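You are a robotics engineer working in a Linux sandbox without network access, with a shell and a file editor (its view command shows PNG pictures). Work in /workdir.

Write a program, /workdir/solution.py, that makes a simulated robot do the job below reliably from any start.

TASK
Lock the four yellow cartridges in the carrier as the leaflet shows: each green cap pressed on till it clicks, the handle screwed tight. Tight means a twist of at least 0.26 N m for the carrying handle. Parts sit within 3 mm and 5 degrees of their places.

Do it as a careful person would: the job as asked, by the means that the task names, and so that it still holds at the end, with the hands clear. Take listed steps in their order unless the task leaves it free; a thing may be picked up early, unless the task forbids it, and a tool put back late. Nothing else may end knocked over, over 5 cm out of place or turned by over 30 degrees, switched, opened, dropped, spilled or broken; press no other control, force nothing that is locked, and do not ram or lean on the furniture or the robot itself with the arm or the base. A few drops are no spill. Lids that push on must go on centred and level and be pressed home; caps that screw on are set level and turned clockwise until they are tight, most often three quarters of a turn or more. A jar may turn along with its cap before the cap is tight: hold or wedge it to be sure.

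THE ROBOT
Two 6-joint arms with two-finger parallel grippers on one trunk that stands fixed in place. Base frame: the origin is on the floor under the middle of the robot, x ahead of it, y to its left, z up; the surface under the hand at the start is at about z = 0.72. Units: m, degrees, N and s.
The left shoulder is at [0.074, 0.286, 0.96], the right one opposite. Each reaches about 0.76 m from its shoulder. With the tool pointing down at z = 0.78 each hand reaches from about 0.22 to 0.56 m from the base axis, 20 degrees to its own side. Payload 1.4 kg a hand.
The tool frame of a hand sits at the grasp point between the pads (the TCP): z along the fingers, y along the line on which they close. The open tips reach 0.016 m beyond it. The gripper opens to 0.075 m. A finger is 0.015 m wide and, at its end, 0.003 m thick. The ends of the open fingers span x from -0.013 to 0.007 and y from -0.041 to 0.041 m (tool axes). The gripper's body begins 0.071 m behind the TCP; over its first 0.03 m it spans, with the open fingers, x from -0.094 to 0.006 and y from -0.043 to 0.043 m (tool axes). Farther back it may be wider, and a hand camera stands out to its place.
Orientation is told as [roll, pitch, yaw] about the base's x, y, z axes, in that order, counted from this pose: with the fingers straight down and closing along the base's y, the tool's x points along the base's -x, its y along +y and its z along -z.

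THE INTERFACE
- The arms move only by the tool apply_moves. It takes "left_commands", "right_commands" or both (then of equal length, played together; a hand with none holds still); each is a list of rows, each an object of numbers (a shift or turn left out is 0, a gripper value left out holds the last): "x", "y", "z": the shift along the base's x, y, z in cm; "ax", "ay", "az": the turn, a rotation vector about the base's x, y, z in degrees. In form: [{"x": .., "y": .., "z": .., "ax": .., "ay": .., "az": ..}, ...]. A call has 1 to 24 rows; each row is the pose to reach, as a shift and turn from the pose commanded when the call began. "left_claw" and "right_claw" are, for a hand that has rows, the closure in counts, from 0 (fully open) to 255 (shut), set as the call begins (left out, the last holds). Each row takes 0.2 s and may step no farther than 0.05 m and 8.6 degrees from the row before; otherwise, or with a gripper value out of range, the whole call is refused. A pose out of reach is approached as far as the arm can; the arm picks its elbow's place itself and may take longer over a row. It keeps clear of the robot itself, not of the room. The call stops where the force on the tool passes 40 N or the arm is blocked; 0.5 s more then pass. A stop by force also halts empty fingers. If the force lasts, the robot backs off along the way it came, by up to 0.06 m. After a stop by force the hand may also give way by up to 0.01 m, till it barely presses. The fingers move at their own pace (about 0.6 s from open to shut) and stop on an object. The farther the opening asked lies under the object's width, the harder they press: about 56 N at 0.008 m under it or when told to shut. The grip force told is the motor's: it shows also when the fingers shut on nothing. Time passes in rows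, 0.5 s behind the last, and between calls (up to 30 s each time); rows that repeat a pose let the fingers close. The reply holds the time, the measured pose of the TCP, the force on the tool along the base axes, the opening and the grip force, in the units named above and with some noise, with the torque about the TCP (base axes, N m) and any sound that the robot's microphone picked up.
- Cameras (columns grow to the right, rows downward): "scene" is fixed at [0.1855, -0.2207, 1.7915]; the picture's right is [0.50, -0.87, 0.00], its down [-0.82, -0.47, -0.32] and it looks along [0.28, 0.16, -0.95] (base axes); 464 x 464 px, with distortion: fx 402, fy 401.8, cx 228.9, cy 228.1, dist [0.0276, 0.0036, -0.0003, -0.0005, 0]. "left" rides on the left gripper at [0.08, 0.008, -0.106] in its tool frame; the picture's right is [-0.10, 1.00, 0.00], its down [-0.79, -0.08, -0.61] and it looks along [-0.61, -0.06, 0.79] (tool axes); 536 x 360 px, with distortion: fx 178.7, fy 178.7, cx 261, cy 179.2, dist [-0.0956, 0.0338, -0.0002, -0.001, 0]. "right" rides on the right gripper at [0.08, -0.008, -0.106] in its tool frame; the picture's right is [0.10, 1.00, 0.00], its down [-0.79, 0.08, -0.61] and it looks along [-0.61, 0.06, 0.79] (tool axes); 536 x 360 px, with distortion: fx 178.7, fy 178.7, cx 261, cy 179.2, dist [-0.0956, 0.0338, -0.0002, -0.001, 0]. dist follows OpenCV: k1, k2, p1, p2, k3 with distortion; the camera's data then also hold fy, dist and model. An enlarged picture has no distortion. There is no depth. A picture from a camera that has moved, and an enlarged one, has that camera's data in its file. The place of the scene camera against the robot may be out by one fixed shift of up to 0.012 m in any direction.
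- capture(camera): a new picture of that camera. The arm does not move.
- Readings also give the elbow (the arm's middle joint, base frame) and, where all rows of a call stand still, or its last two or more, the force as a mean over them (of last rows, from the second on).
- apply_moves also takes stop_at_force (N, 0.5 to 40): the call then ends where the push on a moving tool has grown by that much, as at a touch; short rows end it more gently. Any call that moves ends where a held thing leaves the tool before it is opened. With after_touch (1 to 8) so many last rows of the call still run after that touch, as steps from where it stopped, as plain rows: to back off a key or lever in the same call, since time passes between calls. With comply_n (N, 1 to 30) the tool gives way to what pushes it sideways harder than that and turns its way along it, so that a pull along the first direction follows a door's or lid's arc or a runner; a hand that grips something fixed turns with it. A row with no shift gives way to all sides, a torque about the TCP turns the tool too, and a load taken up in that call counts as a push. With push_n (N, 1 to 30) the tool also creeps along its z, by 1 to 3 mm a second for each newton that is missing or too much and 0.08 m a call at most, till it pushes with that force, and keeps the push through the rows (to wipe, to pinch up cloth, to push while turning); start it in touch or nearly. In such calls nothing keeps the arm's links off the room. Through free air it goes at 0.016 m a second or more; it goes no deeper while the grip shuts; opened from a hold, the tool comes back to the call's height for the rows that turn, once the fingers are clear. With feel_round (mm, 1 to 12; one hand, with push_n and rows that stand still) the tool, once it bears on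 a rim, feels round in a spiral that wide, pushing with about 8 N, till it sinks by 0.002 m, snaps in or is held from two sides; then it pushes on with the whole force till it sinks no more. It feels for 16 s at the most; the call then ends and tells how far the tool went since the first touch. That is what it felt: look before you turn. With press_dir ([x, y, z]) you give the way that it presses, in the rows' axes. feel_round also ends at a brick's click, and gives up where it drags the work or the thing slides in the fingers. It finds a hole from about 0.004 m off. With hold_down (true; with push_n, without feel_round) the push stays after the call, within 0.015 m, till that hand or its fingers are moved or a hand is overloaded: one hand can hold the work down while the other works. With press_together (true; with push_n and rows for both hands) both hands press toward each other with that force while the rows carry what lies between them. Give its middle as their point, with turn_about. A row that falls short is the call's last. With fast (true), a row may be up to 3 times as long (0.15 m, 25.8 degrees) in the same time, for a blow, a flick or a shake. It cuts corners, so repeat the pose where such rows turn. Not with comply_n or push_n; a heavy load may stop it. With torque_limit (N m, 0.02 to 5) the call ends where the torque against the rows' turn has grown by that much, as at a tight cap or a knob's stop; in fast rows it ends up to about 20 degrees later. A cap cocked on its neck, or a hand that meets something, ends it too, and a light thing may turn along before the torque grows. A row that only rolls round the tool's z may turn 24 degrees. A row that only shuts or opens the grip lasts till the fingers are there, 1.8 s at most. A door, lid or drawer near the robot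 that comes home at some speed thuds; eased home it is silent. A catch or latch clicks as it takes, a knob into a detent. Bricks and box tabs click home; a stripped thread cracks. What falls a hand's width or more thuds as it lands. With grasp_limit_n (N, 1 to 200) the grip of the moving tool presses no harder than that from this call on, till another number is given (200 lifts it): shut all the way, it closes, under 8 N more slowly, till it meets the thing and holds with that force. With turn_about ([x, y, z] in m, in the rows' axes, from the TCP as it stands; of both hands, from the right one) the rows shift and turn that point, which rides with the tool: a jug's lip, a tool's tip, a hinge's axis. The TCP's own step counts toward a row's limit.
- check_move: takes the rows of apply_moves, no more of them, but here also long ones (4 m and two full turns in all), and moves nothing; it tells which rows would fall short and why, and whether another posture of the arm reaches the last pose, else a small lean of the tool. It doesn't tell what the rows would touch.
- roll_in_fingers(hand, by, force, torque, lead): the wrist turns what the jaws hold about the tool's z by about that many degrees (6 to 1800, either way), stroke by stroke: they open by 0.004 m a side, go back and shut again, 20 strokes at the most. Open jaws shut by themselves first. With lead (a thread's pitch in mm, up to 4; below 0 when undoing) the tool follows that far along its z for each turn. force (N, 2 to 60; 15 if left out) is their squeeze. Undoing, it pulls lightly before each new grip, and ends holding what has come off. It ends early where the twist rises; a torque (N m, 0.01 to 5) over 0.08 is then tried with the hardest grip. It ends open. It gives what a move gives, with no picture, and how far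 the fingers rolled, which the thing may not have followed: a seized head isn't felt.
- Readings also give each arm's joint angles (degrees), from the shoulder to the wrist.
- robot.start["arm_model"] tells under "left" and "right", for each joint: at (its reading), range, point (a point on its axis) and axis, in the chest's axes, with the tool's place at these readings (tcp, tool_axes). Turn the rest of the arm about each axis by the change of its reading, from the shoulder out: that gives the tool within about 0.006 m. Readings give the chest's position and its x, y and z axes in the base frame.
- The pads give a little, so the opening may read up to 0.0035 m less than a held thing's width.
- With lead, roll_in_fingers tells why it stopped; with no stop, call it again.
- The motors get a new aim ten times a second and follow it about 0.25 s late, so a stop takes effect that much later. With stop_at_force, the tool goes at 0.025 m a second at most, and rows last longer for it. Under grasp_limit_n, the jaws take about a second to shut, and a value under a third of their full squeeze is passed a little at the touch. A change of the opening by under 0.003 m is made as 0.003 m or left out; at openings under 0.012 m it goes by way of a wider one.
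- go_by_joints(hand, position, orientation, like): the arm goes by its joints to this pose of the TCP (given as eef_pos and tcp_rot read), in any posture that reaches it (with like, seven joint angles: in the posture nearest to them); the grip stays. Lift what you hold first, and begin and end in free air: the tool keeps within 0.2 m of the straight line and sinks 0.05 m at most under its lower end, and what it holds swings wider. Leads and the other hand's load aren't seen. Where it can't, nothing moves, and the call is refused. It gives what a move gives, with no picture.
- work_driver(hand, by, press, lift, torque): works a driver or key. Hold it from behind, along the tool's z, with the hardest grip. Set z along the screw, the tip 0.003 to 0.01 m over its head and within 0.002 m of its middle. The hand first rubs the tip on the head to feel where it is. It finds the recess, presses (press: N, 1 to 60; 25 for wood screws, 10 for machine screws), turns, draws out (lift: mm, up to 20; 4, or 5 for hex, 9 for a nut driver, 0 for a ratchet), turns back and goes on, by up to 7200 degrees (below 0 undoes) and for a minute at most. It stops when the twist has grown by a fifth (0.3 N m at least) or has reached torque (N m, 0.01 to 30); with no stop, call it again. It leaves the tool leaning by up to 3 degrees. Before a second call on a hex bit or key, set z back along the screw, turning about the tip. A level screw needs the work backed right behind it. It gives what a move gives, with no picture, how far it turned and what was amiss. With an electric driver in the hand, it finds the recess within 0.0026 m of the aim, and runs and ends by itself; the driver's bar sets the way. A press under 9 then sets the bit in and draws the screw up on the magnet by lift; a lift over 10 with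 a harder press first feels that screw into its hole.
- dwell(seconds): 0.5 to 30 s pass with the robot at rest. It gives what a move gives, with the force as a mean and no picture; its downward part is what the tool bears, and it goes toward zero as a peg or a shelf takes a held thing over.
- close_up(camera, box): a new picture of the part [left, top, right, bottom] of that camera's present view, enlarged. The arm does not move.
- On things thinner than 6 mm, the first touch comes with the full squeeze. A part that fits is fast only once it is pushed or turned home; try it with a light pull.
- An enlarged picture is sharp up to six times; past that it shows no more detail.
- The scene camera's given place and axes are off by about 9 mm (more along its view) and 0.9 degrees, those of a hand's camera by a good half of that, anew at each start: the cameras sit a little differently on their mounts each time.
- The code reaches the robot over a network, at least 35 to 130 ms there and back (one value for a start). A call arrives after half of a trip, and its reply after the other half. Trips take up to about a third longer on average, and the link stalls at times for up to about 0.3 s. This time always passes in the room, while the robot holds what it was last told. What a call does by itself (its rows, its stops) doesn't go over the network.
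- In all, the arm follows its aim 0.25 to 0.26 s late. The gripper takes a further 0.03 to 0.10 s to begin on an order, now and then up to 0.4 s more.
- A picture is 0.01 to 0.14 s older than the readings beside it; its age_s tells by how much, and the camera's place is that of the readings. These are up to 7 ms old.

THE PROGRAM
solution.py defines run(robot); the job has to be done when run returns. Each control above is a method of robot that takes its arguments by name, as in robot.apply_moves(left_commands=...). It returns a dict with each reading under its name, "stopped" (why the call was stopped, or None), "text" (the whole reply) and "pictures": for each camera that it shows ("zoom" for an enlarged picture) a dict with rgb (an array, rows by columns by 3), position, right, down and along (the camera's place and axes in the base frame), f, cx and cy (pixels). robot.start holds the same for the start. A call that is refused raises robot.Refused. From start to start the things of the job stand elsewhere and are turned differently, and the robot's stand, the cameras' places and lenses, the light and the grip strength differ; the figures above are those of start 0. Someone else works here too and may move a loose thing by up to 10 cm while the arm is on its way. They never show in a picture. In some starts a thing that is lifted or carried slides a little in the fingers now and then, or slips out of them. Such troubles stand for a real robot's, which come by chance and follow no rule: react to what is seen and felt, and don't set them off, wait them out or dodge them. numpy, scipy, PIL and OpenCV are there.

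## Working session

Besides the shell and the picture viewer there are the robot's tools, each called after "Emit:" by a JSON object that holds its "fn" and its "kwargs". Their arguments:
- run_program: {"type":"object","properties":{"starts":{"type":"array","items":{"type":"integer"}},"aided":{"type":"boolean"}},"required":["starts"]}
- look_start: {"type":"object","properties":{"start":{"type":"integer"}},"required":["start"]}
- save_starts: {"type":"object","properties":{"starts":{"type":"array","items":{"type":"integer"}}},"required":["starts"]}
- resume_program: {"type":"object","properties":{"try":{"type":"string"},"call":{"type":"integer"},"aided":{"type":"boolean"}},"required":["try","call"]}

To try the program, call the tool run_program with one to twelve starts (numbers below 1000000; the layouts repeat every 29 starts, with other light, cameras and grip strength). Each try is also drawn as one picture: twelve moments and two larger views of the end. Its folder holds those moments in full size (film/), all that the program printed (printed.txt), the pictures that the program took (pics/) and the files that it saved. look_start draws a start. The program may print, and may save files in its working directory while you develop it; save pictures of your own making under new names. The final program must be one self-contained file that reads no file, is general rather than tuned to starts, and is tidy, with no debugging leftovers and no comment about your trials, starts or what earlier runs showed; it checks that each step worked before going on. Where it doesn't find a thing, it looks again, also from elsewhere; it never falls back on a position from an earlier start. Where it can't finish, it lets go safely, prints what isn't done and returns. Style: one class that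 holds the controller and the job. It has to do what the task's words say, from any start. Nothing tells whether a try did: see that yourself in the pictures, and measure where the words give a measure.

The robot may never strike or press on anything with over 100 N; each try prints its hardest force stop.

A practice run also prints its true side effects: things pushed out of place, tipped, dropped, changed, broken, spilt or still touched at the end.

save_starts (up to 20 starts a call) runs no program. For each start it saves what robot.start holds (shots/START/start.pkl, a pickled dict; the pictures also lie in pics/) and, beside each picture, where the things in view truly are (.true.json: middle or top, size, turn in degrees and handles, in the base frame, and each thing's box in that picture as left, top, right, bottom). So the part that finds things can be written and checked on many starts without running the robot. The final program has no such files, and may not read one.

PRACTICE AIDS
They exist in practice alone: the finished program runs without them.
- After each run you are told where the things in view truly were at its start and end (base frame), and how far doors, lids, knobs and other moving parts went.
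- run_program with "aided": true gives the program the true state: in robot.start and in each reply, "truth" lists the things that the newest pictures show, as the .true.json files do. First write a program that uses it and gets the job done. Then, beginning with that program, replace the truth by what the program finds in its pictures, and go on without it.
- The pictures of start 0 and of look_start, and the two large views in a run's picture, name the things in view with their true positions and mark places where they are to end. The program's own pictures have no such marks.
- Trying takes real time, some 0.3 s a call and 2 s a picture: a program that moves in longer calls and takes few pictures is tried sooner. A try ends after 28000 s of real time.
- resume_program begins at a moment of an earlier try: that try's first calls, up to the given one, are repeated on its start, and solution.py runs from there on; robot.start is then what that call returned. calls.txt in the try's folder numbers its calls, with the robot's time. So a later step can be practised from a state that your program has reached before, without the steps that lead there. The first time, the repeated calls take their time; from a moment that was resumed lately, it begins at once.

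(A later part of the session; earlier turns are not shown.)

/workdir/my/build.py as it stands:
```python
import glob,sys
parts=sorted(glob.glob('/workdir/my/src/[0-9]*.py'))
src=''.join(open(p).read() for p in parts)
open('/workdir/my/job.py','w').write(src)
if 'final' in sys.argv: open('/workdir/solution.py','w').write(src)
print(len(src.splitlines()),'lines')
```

```bash
cd /workdir/my/src; cat 70_hands*
```

```text
    # ------------------------------------------------------------ looking again

    def matched(self, thing):
        """Share of the outlines of a thing and of what rides on it that matched last; NaN if too little showed."""
        shown = [other for other in self.things if thing in (other, other.on) and other.match is not None]
        total = sum(other.shown for other in shown)
        return sum(other.shown * other.match for other in shown) / total if total > 12 else np.nan

    def reconsider(self, thing, views, turns, shifts, pivot=None, aside=(0, 0)):
        """Fit a thing, with what rides on it, under more doubt. The new pose is kept only if it matches much better."""
        before, match = self.snapshot(), self.matched(thing)
        if match < (0.45 if thing.kind in SMALL else 0.8):
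            paint = self.painted(thing, views[0])[0]
            thing.pose = shift(*aside) @ thing.pose
            self.doubt(thing, turns, shifts, pivot)
            for view in views:
                self.absorb(view, [other for other in self.things if thing in (other, other.on)])
            if not self.matched(thing) > max(match + 0.17, 0.55) or self.painted(thing, views[0])[0] < paint - 0.01:
                self.restore(before)
            self.note("reconsider", thing, match)

    def gone(self, thing, view):
        return self.matched(thing) < 0.25 and self.painted(thing, view)[0] < 0.3

    def review(self, view):
        """Learn from a view. What it doesn't show at its place is sought in it anew, first nearby."""
        self.doubt(self.carrier, (0, 0, 0.2), (0.4, 0.4, 0))
        self.absorb(view, self.things)
        large = [thing for thing in self.things if thing.on is None and thing.kind not in SMALL]
        for thing in [thing for thing in large if self.matched(thing) < 0.4]:
            self.reconsider(thing, [view], (0, 0, 8), (15, 15, 0))
            if thing is not self.carrier and self.gone(thing, view):
                self.note("gone", thing)
                self.lose(thing)
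        if self.gone(self.carrier, view):
            start = self.carrier.pose[:2, 3]
            for aside in 0.05 * ASIDES[1:]:
                self.reconsider(self.carrier, [view], (0, 0, 12), (20, 20, 0), aside=start + aside - self.carrier.pose[:2, 3])
        self.find_all([view])

    def look(self, arm, *things):
        """Look with a hand camera, and once more enlarged at the given things."""
        views = [self.picture(arm)]
        self.review(views[0])
        things = [thing for thing in things if thing in self.things]
        if things:
            to_camera = inv(self.tool(arm) @ arm.view.mount @ twist(arm.errors[MOUNT]))
            points = np.vstack([apply(to_camera @ self.pose(thing), thing.kind.skin) for thing in things])
            pixels = project(arm.view, points).clip(0, arm.view.image.shape[1::-1])
            size = np.array(arm.view.image.shape[1::-1])
            share = np.clip(((np.ptp(pixels, axis=0) + 24) / size).max(), 0.55 * MM * arm.view.focal[0] / points[:, 2].mean() / 2, 1)
            corner = np.clip((pixels.min(0) + pixels.max(0) - share * size) / 2, 0, (1 - share) * size)
            if share < 0.8:
                earlier = [thing.match for thing in self.things]
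                views.append(self.picture(arm, [*corner, *(corner + max(share, 1 / 6) * size)]))
                self.absorb(views[-1], self.things)
                for thing, match in zip(self.things, earlier):
                    thing.match = match if thing.match is None else thing.match
        self.note("look", arm, things, views)
        return views

    # ------------------------------------------------------------ choosing grasps

    def effort(self, arm, tools, thing, rise, width):
        """Cost of coming to, rising from and leaving each of these tool poses; infinite where it can't be done."""
        back = thing.kind.approach
        stages = np.stack([tools, rise @ tools, tools @ shift(z=-0.4 * back), tools @ shift(z=-back)], -3)
        joints = self.solve(arm, stages)
        room = self.room(arm, joints).min(-1)
        cost, near = np.full(room.shape, np.inf), room > -DEG
        if near.any():
            gaps = self.clearance(arm, joints[near].reshape(-1, 6), self.obstacles([thing]), opening_for(width), other=PARKED)
            gap = (gaps.reshape(-1, 4) - np.array([0, 2, 2, 5]) * MM).min(1)
            strain = ramp(room[near], 20 * DEG, 0) ** 2 + 0.1 * (joints[near][:, 0, 4:] ** 2).sum(1)
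            risk = 2 * ramp(gap, 18 * MM, 0) ** 2 + 12 * (ramp(gap, 4 * MM, -MM) + ramp(room[near], 2 * DEG, -DEG))
            cost[near] = np.where(gap > -MM, strain + risk, np.inf)
        return cost

    def efforts(self, thing, place):
        """Table over arms, yaws and grasps of what it costs to hold a thing at a place."""
        kind = thing.kind
        tools = place.pose @ YAWS[:, None] @ kind.grasps
        usable = (kind.yaws | (place.period == 1))[:, None] & (tools[..., 2, 2] < 0.2)
        table = np.full((2,) + usable.shape, np.inf)
        for (row, arm), width in product(zip(table, self.arms), set(kind.widths)):
            some = usable & (kind.widths == width)
            row[some] = self.effort(arm, tools[some], thing, place.rise, width)
        lever = norm((tools[..., :3, 3] - apply(place.pose, kind.middle))[..., :2], axis=-1)
        return table + (kind.mass * lever / 0.01) ** 2

    def resting(self, kind, pose):
        """A place on the board or table. A part may be put there turned by any multiple of the period."""
        return Record(pose=pose, rise=LIFT, period=kind.period, seat=None)

    def canted(self, kind, seat, aside=(0, 0)):
        """Move that leans a part in its seat outward, and shifts it outward and sideways."""
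        pose = self.carrier.pose @ shift(*seat[:3, 3]) @ turn(Z, np.arctan2(seat[1, 3], seat[0, 3]))
        return pose @ shift(*aside) @ turn(Y, kind.cant) @ inv(pose)

    def seating(self, kind, seat):
        """A place on the carrier."""
        return Record(pose=self.carrier.pose @ seat, rise=shift(z=kind.hover) @ self.canted(kind, seat),
                      period=kind.period if kind is YOKE else 1, seat=seat)

    def stops(self, thing):
        """Free places on the board where a thing can be put down to be grasped anew."""
        kind = thing.kind
        blocks = [box for box in self.obstacles([thing]) if box.at[2, 3] + box.half[2] > BOARD_TOP + 5 * MM]
        spots = np.array(list(product(np.arange(0.26, 0.56, 0.02), np.arange(-0.4, 0.45, 0.02), [BOARD_TOP + 0.02])))
        gaps = np.min([block_distance(box, apply(inv(box.at), spots)) for box in blocks], 0)
        reach = norm(np.abs(spots[:, :2]) - [0.06, 0.3], axis=1)
        merit = np.minimum(gaps, 0.13) + np.minimum(self.inside_board(spots[:, :2]), 0.05) - 0.3 * np.abs(reach - 0.36)
        stops = []
        for side in (1, -1) * 3:
            spot = spots[(merit - (side * spots[:, 1] < 0)).argmax()]
            merit[norm(spots - spot, axis=1) < 0.1] = -1
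            for rest in kind.rests:
                for yaw in YAWS[:kind.period if lean(rest) % np.pi < DEG else None:3]:
                    pose = shift(*spot[:2], BOARD_TOP) @ yaw @ rest
                    skin = apply(pose, kind.skin)
                    if self.inside_board(spot[:2]) > np.ptp(skin[:, :2], axis=0).max() / 3 + 0.015 and all(
                            block_distance(box, apply(inv(box.at), skin)).min() > 0.015 for box in blocks):
                        stops.append(self.resting(kind, pose))
        return stops

    def plan(self, thing, goals, stops=()):
        """The first leg of the cheapest way to bring a thing to one of the goals, perhaps by way of stops."""
        kind, places = thing.kind, [*goals, *stops]
        costs = np.where(kind.yaws[:, None], kind.costs, np.inf)
        tables = np.array([self.efforts(thing, place) for place in places])
        puts = np.array([np.min([np.roll(table, step, 1) for step in range(0, len(YAWS), place.period)], 0)
                         for table, place in zip(tables, places)])
        left = np.r_[np.zeros(len(goals)), np.full(len(stops), np.inf)][:, None, None, None]
        for _ in range(3 if stops else 0):
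            onward = tables[len(goals):] + costs + (puts + left).min(0)
            left[len(goals):] = 3 + onward.min((1, 2, 3), keepdims=True)
        takes = self.efforts(thing, self.resting(kind, self.pose(thing))) + costs
        for arm, tool in self.tried:
            unlike = norm((self.pose(thing) @ YAWS[:, None] @ kind.grasps - tool) * [1, 1, 1, 10], axis=(2, 3))
            takes[self.arms.index(arm)] += 1.5 * ramp(unlike, 1.2, 0)
        total = takes + puts + left
        place, arm, yaw, grasp = np.unravel_index(total.argmin(), total.shape)
        return Record(thing=thing, goal=places[place], arm=self.arms[arm], grasp=YAWS[yaw] @ kind.grasps[grasp],
                      width=kind.widths[grasp], cost=total.min())

    # ------------------------------------------------------------ taking and putting

    def sees(self, thing):
        return (thing.match or 0) > 0.45

    def approach(self, arm, thing, grasp, width):
        """Bring the open fingers round a thing, looking at it on the way."""
        kind = thing.kind
        self.park(self.other(arm))
        if abs(arm.opening - opening_for(width)) > 3 * MM:
            self.fingers(arm, opening_for(width))
        if not self.reach(arm, self.pose(thing) @ grasp @ shift(z=-kind.approach)):
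            raise RuntimeError(f"no free way to the {kind.name}")
        planned = self.middle(thing)
        for back in (0.4 * kind.approach, 0):
            if thing.on is None:
                self.doubt(thing, (0, 0, 2), (3, 3, 0))
            views = self.look(arm, thing)
            if thing.on is None and thing in self.things:
                self.reconsider(thing, views, (0, 0, 8), (12, 12, 0))
                if self.gone(thing, views[0]) or back and len(self.tried) < 3 and not self.sees(thing):
                    self.lose(thing)
            if thing in self.lost or norm(self.middle(thing) - planned) > 0.012:
                raise RuntimeError(f"the {kind.name} isn't where it was")
            goal = self.pose(thing) @ grasp @ shift(z=-back)
            self.glide(arm, goal, 0.012)
            self.settle(arm, goal, goal[:3, 2], 1.2 * MM)
        self.note("at grasp", arm, thing, goal)

    def grip(self, arm, thing, grasp, width):
        """Close the fingers on a thing."""
        self.approach(arm, thing, grasp, width)
        off = untwist(inv(self.tool(arm)) @ self.pose(thing) @ grasp) * [0, 1, 0, 1, 0, 1]
        self.fingers(arm, 0)
        if abs(arm.opening + 1.5 * MM - width) > 4 * MM:
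            self.draw_back(arm, thing, opening_for(width))
            self.lose(thing)
            raise RuntimeError(f"the fingers missed the {thing.kind.name}")
        arm.held, arm.width, arm.origin = thing, width, self.resting(thing.kind, self.pose(thing))
        self.believe(thing, arm, twist(off) @ inv(grasp), (0.5, 0.7, 0.5), (0.7, 0.4, 0.7), np.zeros(3))

    def take(self, plan):
        """Grasp a thing and lift it."""
        arm = plan.arm
        self.note("plan", plan)
        self.tried.append((arm, self.pose(plan.thing) @ plan.grasp))
        self.grip(arm, plan.thing, plan.grasp, plan.width)
        self.hold_up(arm)
        self.glide(arm, shift(z=0.04) @ self.tool(arm), 0.01)
        self.inspect(arm)

    def inspect(self, arm):
        """See how the held thing sits in the fingers. If its outline fits badly, it may have slid."""
        turns, shifts = np.array([0.1, 2, 0.1]), np.array([2, 0.1, 2])
        self.doubt(arm.held, 0.15 * turns, 0.15 * shifts, np.zeros(3))
        views = self.look(arm, arm.held)
        for scale in (1.5, 5, 12):
            self.reconsider(arm.held, views, scale * turns, scale * shifts, np.zeros(3))

    def carry(self, arm, goal):
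        """Bring the held thing over a goal; gives the turn about the thing's axis that suits the arm there."""
        thing = arm.held
        turns = turn(Z, np.arange(0, 360, 5 if goal.period == 1 else 10 * goal.period) * DEG)
        costs = self.effort(arm, self.over(arm, goal.pose @ turns), thing, goal.rise, arm.width)
        for i in np.argsort(costs)[:3]:
            if np.isfinite(costs[i]) and self.reach(arm, goal.rise @ self.over(arm, goal.pose @ turns[i])):
                self.inspect(arm)
                return turns[i]
        return None

    def over(self, arm, seat, height=0):
        """Pose of the tool that holds its thing at a height over a seat."""
        return shift(z=height) @ seat @ inv(arm.held.pose)

    def height(self, arm, seat):
        return (self.pose(arm.held) - seat)[2, 3]

    def lean_on(self, arm, force):
        """From the next move on, set the held thing's weight down and press it down with a force."""
        self.bear(arm, -force, arm.held.pose[:3, 3])

    def hold_up(self, arm):
        self.bear(arm, 9.81 * arm.held.kind.mass, apply(arm.held.pose, arm.held.kind.middle)[0])

    def descend(self, arm, seat, depth=-3 * MM):
        """Lower the held thing to a height over a seat, with a light push where it lags. False if it catches."""
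        while (before := self.height(arm, seat)) > depth:
            self.hold_up(arm)
            self.glide(arm, self.over(arm, seat, max(before - 7 * MM, -3 * MM)), 0.003, touching=True)
            self.note("sink", arm, seat)
            if self.height(arm, seat) > max(before - 2 * MM, depth):
                self.lean_on(arm, 2.5)
                self.glide(arm, self.over(arm, seat, self.height(arm, seat)), 0.003, touching=True)
                self.note("sunk", arm, seat)
                if self.height(arm, seat) > max(before - 2.5 * MM, depth):
                    return False
        return True

    def lift_off(self, arm, seat):
        """Lift the held thing clear of a seat. False if it sticks there."""
        kind = arm.held.kind
        self.hold_up(arm)
        for _ in range(2):
            self.glide(arm, shift(z=kind.hover - self.height(arm, seat)) @ self.tool(arm), 0.005, touching=True)
            if self.height(arm, seat) > kind.entry + 3 * MM:
                break
        return self.height(arm, seat) > kind.entry

    def peck(self, arm, seat):
        """Lower the held thing onto a seat again and again, each time where the way in is likeliest. True once it is in."""
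        kind, pose = arm.held.kind, self.carrier.pose @ seat
        odds, drift = np.exp(-(SPOTS ** 2).sum(1) / 2 / (2 * kind.play) ** 2), np.zeros(2)
        for _ in range(kind.pecks):
            aside = SPOTS[odds.argmax()]
            spot = shift(*aside - drift) @ pose
            spots = [self.canted(kind, seat, nudge) @ spot for nudge in NUDGES] if kind.cant else [spot]
            self.glide(arm, self.over(arm, spots[0], kind.entry + 6 * MM), 0.004)
            self.settle(arm, self.over(arm, spots[0], kind.entry + 4 * MM))
            if any(self.descend(arm, nudged, kind.entered) for nudged in spots):
                return True
            *miss, height = (self.pose(arm.held) - spots[-1])[:3, 3]
            touched = aside - drift + miss
            self.note("peck", aside, touched, height)
            odds *= 1 - 0.9 * np.exp(-((SPOTS - touched) ** 2).sum(1) / 2 / kind.play ** 2)
            drift += 0.4 * (miss - drift)
            if not self.lift_off(arm, pose):
                return True
            if height > kind.entry + 5 * MM:
                break
        return False

    def sink(self, arm, seat):
        """Get the held thing into a seat on the carrier, looking again between rounds of tries."""
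        for _ in range(3):
            if self.peck(arm, seat):
                return
            self.doubt(self.carrier, (0, 0, 1), (2, 2, 0))
            self.inspect(arm)
        raise RuntimeError(f"the {arm.held.kind.name} doesn't go into its seat")

    def press(self, arm, seat):
        """Press harder and harder: a cap until it clicks, a cartridge until it is down and stays so. True if it did."""
        down = 0
        for force in range(6, 47, 4):
            self.lean_on(arm, force)
            stopped = self.glide(arm, self.over(arm, seat, max(self.height(arm, seat) - 2 * MM, 0)), 0.005, touching=True)
            self.note("press", arm, seat)
            down += self.height(arm, seat) < 5.5 * MM
            if self.clicked if arm.held.kind is CAP else down == 2:
                return True
            if stopped or self.height(arm, seat) < -6 * MM:
                break
        return False

    def draw_back(self, arm, thing, opening):
        tool = self.tool(arm)
        self.fingers(arm, opening)
        self.glide(arm, tool @ shift(z=-thing.kind.approach), 0.012)

    def let_go(self, arm):
        """Take the load off the hand, open it, draw back and look at the thing."""
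        thing, arm.held = arm.held, None
        self.bear(arm, 0)
        self.glide(arm, self.tool(arm), 0.008, touching=True)
        self.draw_back(arm, thing, arm.width + 0.014)
        self.tried = []
        return self.look(arm, thing)

    def put_down(self, arm, stop):
        """Set the held thing down on the board. False if the arm can't bring it there."""
        thing, spin = arm.held, self.carry(arm, stop)
        if spin is None:
            return False
        self.glide(arm, self.over(arm, stop.pose @ spin, 7 * MM), 0.006)
        self.descend(arm, stop.pose @ spin)
        self.rest(thing, stop.pose @ spin, 3)
        self.let_go(arm)
        if not self.sees(thing):
            self.lose(thing)
        return True
```

```bash
cd /workdir/my/src; cat 80_job*; cat ../dry.py
```

```text
    # ------------------------------------------------------------ finding everything

    def survey(self):
        """Look over the table from above, find the parts and note what stands around them."""
        for arm in self.arms:
            self.balance_white(self.picture(arm))
            self.send(arm, self.true_joints(arm) + np.outer([0.3, 0.6, 1], [0, -5, -3, -6, 0, 0]) * DEG)
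        self.furniture.append(block(600, 50, 0, 2000, at=shift(0.4, -0.52)))
        views = []
        for arm in self.arms:
            for joints in OUTLOOKS:
                views += self.view_from(arm, joints * [arm.side, 1, 1, 1, arm.side, arm.side])
        if not self.find_carrier(views):
            for view in self.further_views(np.array([0.43, 0])):
                views.append(view)
                if self.find_carrier([view]):
                    break
            else:
                raise RuntimeError("the carrier can't be seen")
        self.board = self.carrier.pose @ shift(*BOARD_MIDDLE)
        self.find_all(views)
        self.refit(views)
        self.board = self.carrier.pose @ shift(*BOARD_MIDDLE)
        self.furnish()
        for thing in self.of_kind(CARTRIDGE):
            if lean(thing.pose) > 45 * DEG:
                self.tell_ends(thing)

    def tell_ends(self, thing):
        """Look from close by which end of a lying cartridge is its top."""
        views = list(islice(self.further_views(self.middle(thing)[:2]), 2))
        reverse = shift(z=80.8 * MM) @ turn(X, np.pi) @ shift(z=-80.8 * MM)  # about the middle of its yellow
        self.choose_pose(thing, [thing.pose, thing.pose @ reverse], views, 8)

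    def furnish(self, daring=0):
        """Note what stands around the board. With daring, the ample room kept for the leaflet is cut down."""
        self.furniture = [Record(half=box.half, corner=box.corner, at=self.board @ box.at) for box in SURROUNDINGS]
        self.furniture[-1].at = shift(0.012 * daring, -0.022 * daring) @ self.furniture[-1].at

    def view_from(self, arm, joints):
        """A list with the view from these joint angles; empty if the arm can't get there."""
        return [self.picture(arm)] if self.park(self.other(arm)) and self.travel(arm, joints) else []

    def further_views(self, centre):
        """Views of a spot on the table from several sides, then of other spots, the nearest first."""
        spots = np.array(list(product((0.28, 0.48, 0.66), (-0.38, -0.13, 0.13, 0.38))))
        ways = pointing(*np.array(list(product(range(-120, 121, 20), range(0, 61, 15)))).T * DEG)
        used = np.zeros((1, 3))
        for spot in [centre] * 3 + list(spots[np.argsort(norm(spots - centre, axis=1))]):
            tools = shift(*spot, BOARD_TOP) @ ways @ shift(-0.02, 0, -np.array([[0.24], [0.3], [0.38]]))
            tools = tools[tools[..., 2, 3] > 0.95]
            merits = []
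            for arm in self.arms:
                joints = self.solve(arm, tools)
                fine = (self.room(arm, joints) > 0) & (self.clearance(arm, joints, self.obstacles(), other=PARKED) > 0.02)
                new = np.minimum(cdist(tools[:, :3, 3], used).min(1), 0.15)
                merits.append(np.where(fine, 2 * new - norm(tools[:, :3, 3] - [*spot, BOARD_TOP], axis=1), -np.inf))
            side, best = np.unravel_index(np.argmax(merits), np.shape(merits))
            if np.isfinite(merits[side][best]):
                used = np.vstack([used, tools[best, :3, 3]])
                yield from self.view_from(self.arms[side], self.solve(self.arms[side], tools[best]))

    def search(self):
        """Look from more and more places until no part is lost."""
        zones = [box.at[:2, 3] for thing in self.lost for box in thing.zone]
        views = []
        for view in self.further_views(zones[0] if zones else self.board[:2, 3]):
            self.review(view)
            views.append(view)
            self.find_all(views[-3:])
            self.note("search", view)
            if not self.lost:
                break
        for thing in self.lost:
            thing.zone = []

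    # ------------------------------------------------------------ the steps of the leaflet

    def of_kind(self, kind):
        return [thing for thing in self.things if thing.kind is kind]

    def loose(self, kind):
        return [thing for thing in self.of_kind(kind) if thing.seat is None]

    def free_seats(self, kind):
        return [seat for seat in kind.seats if all(thing.seat is not seat for thing in self.of_kind(kind))]

    def clear_the_way(self):
        """Move small parts away from the carrier that the hands couldn't get at once it is full."""
        for thing in self.loose(CAP) + self.loose(HANDLE):
            if norm((self.pose(thing) - self.carrier.pose)[:2, 3]) < 0.25:
                things, furniture = self.things, self.furniture
                self.things = [other for other in things if other.kind is CAP or other is thing]
                self.furniture = furniture + [block(81, 81, 0, 30, 35, self.carrier.pose),
                                              block(75, 75, 0, 200, 20, self.carrier.pose)]
                later = self.efforts(thing, self.resting(thing.kind, self.pose(thing)))
                self.things = things
                stops = self.stops(thing) if (later + thing.kind.costs).min() > 3.5 else []
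                self.furniture = furniture
                plan = self.plan(thing, stops) if stops else None
                if plan and plan.cost < np.inf:
                    self.take(plan)
                    self.set_aside(plan.arm, plan.goal)

    def set_aside(self, arm, *wanted):
        if not any(self.put_down(arm, stop) for stop in [*wanted, *self.stops(arm.held), arm.origin]):
            raise RuntimeError(f"no place to set the {arm.held.kind.name} down")

    def choose(self, kind, goals):
        """The best first leg for bringing one of the loose parts of a kind to one of the goals."""
        if not self.loose(kind):
            raise RuntimeError(f"no {kind.name} can be seen")
        for daring in range(4):
            self.furnish(daring)
            plans = [self.plan(thing, goals) for thing in self.loose(kind)]
            if all(plan.cost > 7 for plan in plans):
                plans += [self.plan(thing, goals, self.stops(thing)) for thing in self.loose(kind)]
            plan = min(plans, key=lambda plan: plan.cost)
            if plan.cost < (np.inf if daring == 3 else 22):
                return plan
        raise RuntimeError(f"no {kind.name} can be grasped")

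    def fetch(self, kind, seats):
        """Bring a loose part over one of the seats, grasping it anew on the way if need be."""
        for _ in range(4):
            goals = [self.seating(kind, seat) for seat in seats]
            plan = self.choose(kind, goals)
            self.take(plan)
            if plan.goal.seat is None:
                self.set_aside(plan.arm, plan.goal)
                continue
            self.doubt(self.carrier, (0, 0, 0.5), (1, 1, 0))
            for goal in [plan.goal] + [goal for goal in goals if goal is not plan.goal]:
                spin = self.carry(plan.arm, goal)
                if spin is not None:
                    return plan.arm, goal.seat, spin
            self.set_aside(plan.arm)
        raise RuntimeError(f"the {kind.name} can't be brought to its seat")

    def fit(self, kind, seats):
        """Put one more part of a kind into one of the seats, and see that it sits there."""
        arm, seat, spin = self.fetch(kind, seats)
        if self.gone(self.carrier, arm.view):
            raise RuntimeError("the carrier isn't where it was")
        thing, grasp, self.clicked, self.screwed = arm.held, inv(arm.held.pose), False, 0
        self.sink(arm, seat @ spin)
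        views = self.push_home(arm, seat @ spin)
        if kind is CARTRIDGE and (thing.pose - seat)[2, 3] > 5 * MM:
            self.grip(arm, thing, grasp, arm.width)
            views = self.push_home(arm, seat @ spin)
        if self.gone(thing, views[0]):
            self.lose(thing)
            raise RuntimeError(f"the {kind.name} didn't stay in its seat")
        self.believe(thing, self.carrier, seat @ turn(Z, heading(thing.pose)), (0.3, 0.3, 1), (0.7, 0.7, 0.4))
        thing.seat = seat
        self.note("seated", thing)

    def push_home(self, arm, seat):
        """Bring the held thing, which has entered its seat, all the way down and let go of it. Gives views of it."""
        thing, pose = arm.held, self.carrier.pose @ seat
        self.descend(arm, pose)
        if thing.kind is CARTRIDGE or thing.kind is YOKE and self.height(arm, pose) > 3 * MM:
            self.press(arm, pose)
        if thing.kind is CAP and not self.press(arm, pose) and self.lift_off(arm, pose):
            raise RuntimeError("the cap doesn't click")
        self.doubt(self.carrier, (0, 0, 1), (2, 2, 0))
        self.believe(thing, self.carrier, seat, (0.5, 0.5, 3), (0.7, 0.7, 1))
        views = self.let_go(arm)
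        self.reconsider(thing, views, (2, 2, 3), (1, 1, 6))
        return views

    def round_handle(self, handle, headings, tilt):
        """Poses of the tool at the handle's bar, with the fingers tilted toward these headings."""
        return shift(*(self.pose(handle) @ BAR)[:3, 3]) @ pointing(headings, tilt) @ shift(z=-7 * MM)

    def choose_sweep(self, handle):
        """The arm, tilt and last heading that best allow quarter turns of the handle, and a bit more."""
        headings, sweeps = np.arange(-150, 151, 5) * DEG, []
        for arm, tilt in product(self.arms, np.array([40, 50, 60, 70]) * DEG):
            costs = self.effort(arm, self.round_handle(handle, headings, tilt), handle, EYE, FULL_OPENING)
            sweeps += [(costs[i:i + 24].mean() + 0.1 * tilt, arm, tilt, headings[i + 5]) for i in range(len(costs) - 23)]
        cost, *sweep = min(sweeps, key=lambda sweep: sweep[0])
        if cost == np.inf:
            raise RuntimeError("no arm can turn the handle")
        return sweep

    def swing(self, arm, handle, tilt, end, pace, **options):
        """Swing the hand round the stud to a heading. Gives the reason if it is stopped."""
        start = bearing(self.tool(arm))
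        headings = np.linspace(start, end, int(abs(end - start) / pace) + 2)[1:]
        return self.send(arm, self.solve(arm, self.round_handle(handle, headings, tilt)), **options)

    def tighten(self, arm, handle, tilt):
        """The last twist, made while pressing down so that the carrier doesn't turn along. True if it is tight."""
        axis = (inv(self.tool(arm)) @ self.pose(handle))[:3, 3]
        self.bear(arm, -1, axis)
        give = norm((self.command(arm, arm.joints) - arm.reading)[:3, 3])
        self.bear(arm, -min(10, 0.065 / give), axis)  # with more give the robot would stop as if blocked
        tight = False
        if not self.swing(arm, handle, tilt, bearing(self.tool(arm)), DEG, touching=True, step=0.008):
            stopped = self.swing(arm, handle, tilt, bearing(self.tool(arm)) - 22 * DEG, DEG,
                                 touching=True, torque_limit=TIGHT_TORQUE)
            tight = "torque" in (stopped or "") or self.reply[arm.name + "_wrist_torque"][2] > TIGHT_TORQUE
            self.note("tighten", arm, handle, stopped)
        self.bear(arm, 0)
        self.swing(arm, handle, tilt, bearing(self.tool(arm)), DEG, touching=True, step=0.02)
        return tight

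    def screw_tight(self, handle):
        """Screw the handle down by quarter turns, holding its bar by the ends and by the sides in turn."""
        arm, tilt, end = self.choose_sweep(handle)
        jams = 0
        for stroke in range(30):
            start = end + 5 * DEG + (heading(self.pose(handle)) - end - 5 * DEG) % (90 * DEG)
            if stroke == 0:
                self.approach(arm, handle, inv(self.pose(handle)) @ self.round_handle(handle, start, tilt), FULL_OPENING)
            else:
                self.swing(arm, handle, tilt, start, 7.5 * DEG)
                self.doubt(self.carrier, (0, 0, 1), (1, 1, 0))
                self.look(arm)
                goal = self.round_handle(handle, start, tilt)
                self.settle(arm, goal, goal[:3, 2], MM)
            self.fingers(arm, 0)
            start, gripped = bearing(self.tool(arm)), 14 * MM < arm.opening < 62 * MM
            stopped = gripped and self.swing(arm, handle, tilt, end, 5 * DEG, touching=True, torque_limit=SNUG_TORQUE)
            if stopped and self.screwed > 0.7 * THREAD_LENGTH:
                self.tight = self.tighten(arm, handle, tilt)
            self.note("stroke", arm, handle, stopped)
            now = bearing(self.tool(arm))
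            self.screwed = min(THREAD_LENGTH, self.screwed + THREAD_PITCH * (start - now) / (360 * DEG))
            bar = now + round((heading(self.pose(handle)) - start) / (90 * DEG)) * 90 * DEG - heading(self.carrier.pose)
            self.believe(handle, self.carrier, handle.seat @ shift(z=-self.screwed) @ turn(Z, bar), (0.2, 0.2, 3), (0.2, 0.2, 1))
            jams += bool(stopped)
            if self.tight or jams > 3 or not gripped:
                break
            self.fingers(arm, FULL_OPENING)
        self.draw_back(arm, handle, FULL_OPENING)
        self.look(arm, handle)
        if not gripped:
            self.lose(handle)
        if not self.tight:
            raise RuntimeError("the handle doesn't get tight")

    # ------------------------------------------------------------ the whole job

    def work(self):
        """Do whatever the leaflet still asks for, in its order."""
        if self.board is None:
            self.survey()
        for kind in LEAFLET:
            while self.free_seats(kind):
                if self.lost:
                    self.search()
                seats = self.free_seats(kind)
                if kind is CARTRIDGE:
                    self.clear_the_way()
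                    seats = [seat for seat in seats if seat[0, 3] == seats[0][0, 3]]  # the far pockets first
                self.fit(kind, seats)
        self.screw_tight(*self.of_kind(HANDLE))

    def recover(self):
        """After a setback, get the hands free and look again."""
        for arm in self.arms:
            if arm.held:
                self.hold_up(arm)
                self.glide(arm, shift(z=arm.held.kind.hover) @ self.tool(arm), 0.008, touching=True)
                self.inspect(arm)
                self.set_aside(arm)
            elif self.board is not None and np.abs(arm.joints - PARKED).max() > 4 * DEG:
                self.bear(arm, 0)
                self.look(arm)

    def undone(self):
        missing = [f"{len(self.free_seats(kind))} x {kind.name} not fitted" for kind in LEAFLET if self.free_seats(kind)]
        return missing + ([] if self.tight else ["handle not tight"])

    def attempt(self, *steps):
        try:
            for step in steps:
                step()
        except (RuntimeError, self.robot.Refused) as setback:
            print("Setback:", setback)
            self.note("setback")
            return False
        return True

    def finish(self):
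        for arm in self.arms:
            self.park(arm)

    def run(self):
        if not (self.attempt(self.work) or any(self.attempt(self.recover, self.work) for _ in range(MOST_SETBACKS))):
            self.attempt(self.recover)
        self.attempt(self.finish)
        print("Not done: " + ", ".join(self.undone()) if self.undone() else "Done: all parts fitted, handle tight.")


def run(robot):
    CarrierJob(robot).run()
"""kinematic dry run of the planning logic"""
from dev import *
import dev,json,glob
dev.log=lambda *a:None
def layout(n):
    T={}
    for f in glob.glob(f'/workdir/shots/{n}/pics/*.true.json'):
        for o in json.load(open(f))['things']: T[(o['name'],tuple(o['centre']))]=o
    out=[]
    for o in T.values():
        k=NAMES.get(o['name'])
        if k is None: continue
        tilt,yaw=o['tilt'],o['yaw']
        if k is CARTRIDGE and tilt>45 and np.sin(yaw*DEG)<0: yaw+=180
        out.append((k,frame(o['centre'])@turn(Z,(yaw if k not in(CARRIER,YOKE) else 0)*DEG)@turn(X,tilt*DEG)@shift(z=-CEN[k.name]*MM)))
    return out
class Dry(CarrierJob):
    def __init__(s,things,seed=0):
        st={'chest position':[0,0,0.96]}
        for n in SIDES: st.update({n+'_tcp_rot':[0,0,0],n+'_eef_pos':[0.3,0.2*SIDES[n],0.97],n+'_width':0.075})
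        super().__init__(Record(start=st,Refused=KeyError));s.rng=np.random.default_rng(seed);s.out=[];s.routes=[];s.mingap=1
        for a in s.arms: a.joints=PARKED.copy()
        for k,p in things:
            t=next(t for t in s.lost if t.kind is k);s.lost.remove(t);s.things.append(t);t.pose=p
        s.board=s.carrier.pose@shift(*BOARD_MIDDLE);s.furnish()
    def send(s,arm,joints,**k):
        q=joints[-1];arm.joints=q-arm.errors[OFFSETS]-arm.errors[SOFTNESS]*weight_torques(q,LINK_MASSES+[arm.load])
    def fingers(s,arm,o): arm.opening=o or s.w-0.001
    def look(s,arm,*things):
        for t in things:
            t.match=1
            if t.seat is None and t.on is not s.carrier: t.pose=t.pose@twist(s.rng.normal(0,[.003]*3+[.0004]*3))
        return [None]
    def descend(s,arm,seat,within=0): s.glide(arm,s.over(arm,seat));return True
    def press(s,*a): return True
    def search(s): pass
    def gone(s,*a): return False
    def reconsider(s,*a,**k): pass
    def route(s,arm,goal,spread):
        t0=time.time();r=super().route(arm,goal,spread);s.routes.append((spread,r is not None,time.time()-t0))
        if r is None and s.keep: pickle.dump((s.key,len(s.routes)),open('/tmp/fail.pkl','wb'))
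        if r is None and spread<=0.01: s.out.append('NOROUTE')
        return r
    keep=False
    def screw_tight(s,h):
        arm,tilt,end=s.choose_sweep(h);s.approach(arm,h,inv(s.pose(h))@s.round_handle(h,end+s.rng.uniform(5,95)*DEG,tilt),FULL_OPENING)
        s.draw_back(arm,h,FULL_OPENING);s.tight=True;s.out.append(f'{arm.name[0]}{tilt/DEG:.0f}')
    def note(s,w,*a):
        if w=='plan':
            p=a[0];s.w=p.width;s.out.append(f"{p.thing.kind.name[:3]}:{p.arm.name[0]}{p.cost:.1f}/{180-lean(p.grasp)/DEG:.0f}"+('' if p.goal.seat is not None else f">{lean(p.goal.pose)/DEG:.0f}"))
        if w=='setback': s.out.append(f'[{sys.exc_info()[1]}]')
def flip(things):
    return [(k,frame(apply(p,k.middle)[0])@turn(Z,np.pi)@frame(-apply(p,k.middle)[0])@p if k is HANDLE else p) for k,p in things]
if __name__=='__main__':
    job.print=lambda *a:None;job.MOST_SETBACKS=2
    for n in sys.argv[1:]:
        t0=time.time();L=layout(int(n.rstrip('f')));J=Dry(flip(L) if 'f' in n else L);J.run();R=np.array(J.routes)
        print(n,*J.out,J.undone() or 'ok',f'{time.time()-t0:.0f}s routes fail',[int((R[R[:,0]==k,1]==0).sum()) for k in (0.022,0.016,0.01)],f'{R[:,2].sum():.0f}s',flush=True)
```

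```bash
cd /workdir/my/src && python3 build.py 2>&1 | tail -3 || true; cd /workdir/my; python3 build.py | tail -3; cat /workdir/solution.py
```

```text
python3.13: can't open file '/workdir/my/src/build.py': [Errno 2] No such file or directory
1783 lines
import sys; sys.path.insert(0,'/workdir/my')
from dev import *
def run(robot):
    J=Dev(robot)
    try: J.run()
    finally: J.save('end')
```

Emit:
{"fn": "run_program", "kwargs": {"starts": [8,0], "aided": true}}

```text
start 8: the program crashed; ended at 517 s after 388 calls; force stops 0; side effects: none; picture: runs/032_start8/film.png
truly, at the start (base frame, m): yellow gas cartridge middle [0.39, 0.202, 0.83], turned 152.0 degrees; yellow gas cartridge middle [0.467, 0.336, 0.83], turned 179.0 degrees; yellow gas cartridge middle [0.207, 0.139, 0.83], turned 110.0 degrees; yellow gas cartridge middle [0.289, 0.365, 0.83], turned 122.0 degrees; yoke plate middle [0.385, -0.315, 0.76], turned -90.0 degrees; carrying handle middle [0.476, -0.166, 0.748], turned 178.0 degrees; green stem cap middle [0.27, -0.16, 0.744], turned 38.0 degrees; green stem cap middle [0.355, -0.205, 0.744], turned 145.0 degrees; green stem cap middle [0.396, -0.094, 0.744], turned -126.0 degrees; green stem cap middle [0.179, -0.263, 0.744], turned -92.0 degrees; carrier base middle [0.355, 0.02, 0.843], turned -90.0 degrees; cartridge board middle [0.335, 0.02, 0.733], turned -90.0 degrees; carrier leaflet middle [0.68, -0.171, 0.853], turned -81.0 degrees
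truly, at the end (base frame, m): yellow gas cartridge middle [0.394, 0.06, 0.838], turned 73.0 degrees; yellow gas cartridge middle [0.315, -0.02, 0.838], turned 34.0 degrees; yellow gas cartridge middle [0.315, 0.061, 0.838], turned 100.0 degrees; yellow gas cartridge middle [0.395, -0.019, 0.838], turned 57.0 degrees; yoke plate middle [0.354, 0.021, 0.928], turned 0.0 degrees; carrying handle middle [0.476, -0.166, 0.748], turned 178.0 degrees; green stem cap middle [0.315, 0.061, 0.933], turned 72.0 degrees; green stem cap middle [0.315, -0.02, 0.933], turned 169.0 degrees; green stem cap middle [0.394, 0.06, 0.933], turned -162.0 degrees; green stem cap middle [0.395, -0.019, 0.933], turned -169.0 degrees; carrier base middle [0.355, 0.02, 0.843], turned -90.0 degrees; cartridge board middle [0.335, 0.02, 0.733], turned -90.0 degrees; carrier leaflet middle [0.68, -0.171, 0.853], turned -81.0 degrees
Setback: the cap doesn't click
Setback: the handle isn't where it was
Setback: no handle can be grasped
Setback: no handle can be grasped
Traceback (most recent call last):
  File "/workdir/my/job.py", line 1764, in attempt
    step()
    ~~~~^^
  File "/workdir/my/job.py", line 1742, in work
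    self.fit(kind, seats)
    ~~~~~~~~^^^^^^^^^^^^^
  File "/workdir/my/job.py", line 1626, in fit
    arm, seat, spin = self.fetch(kind, seats)
                      ~~~~~~~~~~^^^^^^^^^^^^^
  File "/workdir/my/job.py", line 1611, in fetch
    plan = self.choose(kind, goals)
  File "/workdir/my/job.py", line 1605, in choose
    raise RuntimeError(f"no {kind.name} can be grasped")
RuntimeError: no handle can be grasped

During handling of the above exception, another exception occurred:

Traceback (most recent call last):
  File "solution.py", line 5, in run
    try: J.run()
         ~~~~~^^
  File "/workdir/my/job.py", line 1776, in run
    if not (self.attempt(self.work) or any(self.attempt(self.recover, self.work) for _ in range(MOST_SETBACKS))):
                                       ~~~^^^^^^^^^^^^^^^^^^^^^^^^^^^^^^^^^^^^^^^^^^^^^^^^^^^^^^^^^^^^^^^^^^^^^
  File "/workdir/my/job.py", line 1776, in <genexpr>
    if not (self.attempt(self.work) or any(self.attempt(self.recover, self.work) for _ in range(MOST_SETBACKS))):
                                           ~~~~~~~~~~~~^^^^^^^^^^^^^^^^^^^^^^^^^
  File "/workdir/my/job.py", line 1767, in attempt
    self.note("setback")
    ~~~~~~~~~^^^^^^^^^^^
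  File "/workdir/my/dev.py", line 77, in note
    if s.nset>s.most: raise SystemError('too many setbacks')
                      ^^^^^^^^^^^^^^^^^^^^^^^^^^^^^^^^^^^^^^
SystemError: too many setbacks

start 0: the program ran to its end; ended at 984 s after 658 calls; force stops 0; side effects: none; picture: runs/032_start0/film.png
truly, at the start (base frame, m): yellow gas cartridge middle [0.726, 0.217, 0.754], turned 90.0 degrees; yellow gas cartridge middle [0.54, 0.343, 0.83], turned -17.0 degrees; yellow gas cartridge middle [0.323, 0.152, 0.83], turned 93.0 degrees; yellow gas cartridge middle [0.392, 0.368, 0.83], turned -105.0 degrees; yoke plate middle [0.485, -0.365, 0.76], turned -90.0 degrees; carrying handle middle [0.538, -0.238, 0.748], turned -92.0 degrees; green stem cap middle [0.468, -0.229, 0.744], turned 24.0 degrees; green stem cap middle [0.593, -0.318, 0.744], turned -9.0 degrees; green stem cap middle [0.441, -0.147, 0.744], turned 76.0 degrees; green stem cap middle [0.332, -0.22, 0.744], turned -143.0 degrees; carrier base middle [0.455, -0.03, 0.843], turned -90.0 degrees; cartridge board middle [0.435, -0.03, 0.733], turned -90.0 degrees
truly, at the end (base frame, m): yellow gas cartridge middle [0.414, -0.07, 0.838], turned -97.0 degrees; yellow gas cartridge middle [0.415, 0.011, 0.838], turned -53.0 degrees; yellow gas cartridge middle [0.495, -0.071, 0.838], turned 124.0 degrees; yellow gas cartridge middle [0.496, 0.01, 0.838], turned 139.0 degrees; yoke plate middle [0.454, -0.03, 0.928], turned -92.0 degrees; carrying handle middle [0.455, -0.03, 0.965], turned 172.0 degrees; green stem cap middle [0.414, -0.07, 0.933], turned 52.0 degrees; green stem cap middle [0.495, -0.071, 0.933], turned 15.0 degrees; green stem cap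 middle [0.47, -0.008, 0.929], turned 13.0 degrees; green stem cap middle [0.415, 0.011, 0.933], turned -137.0 degrees
Setback: the cartridge doesn't go into its seat
Done: all parts fitted, handle tight.
```

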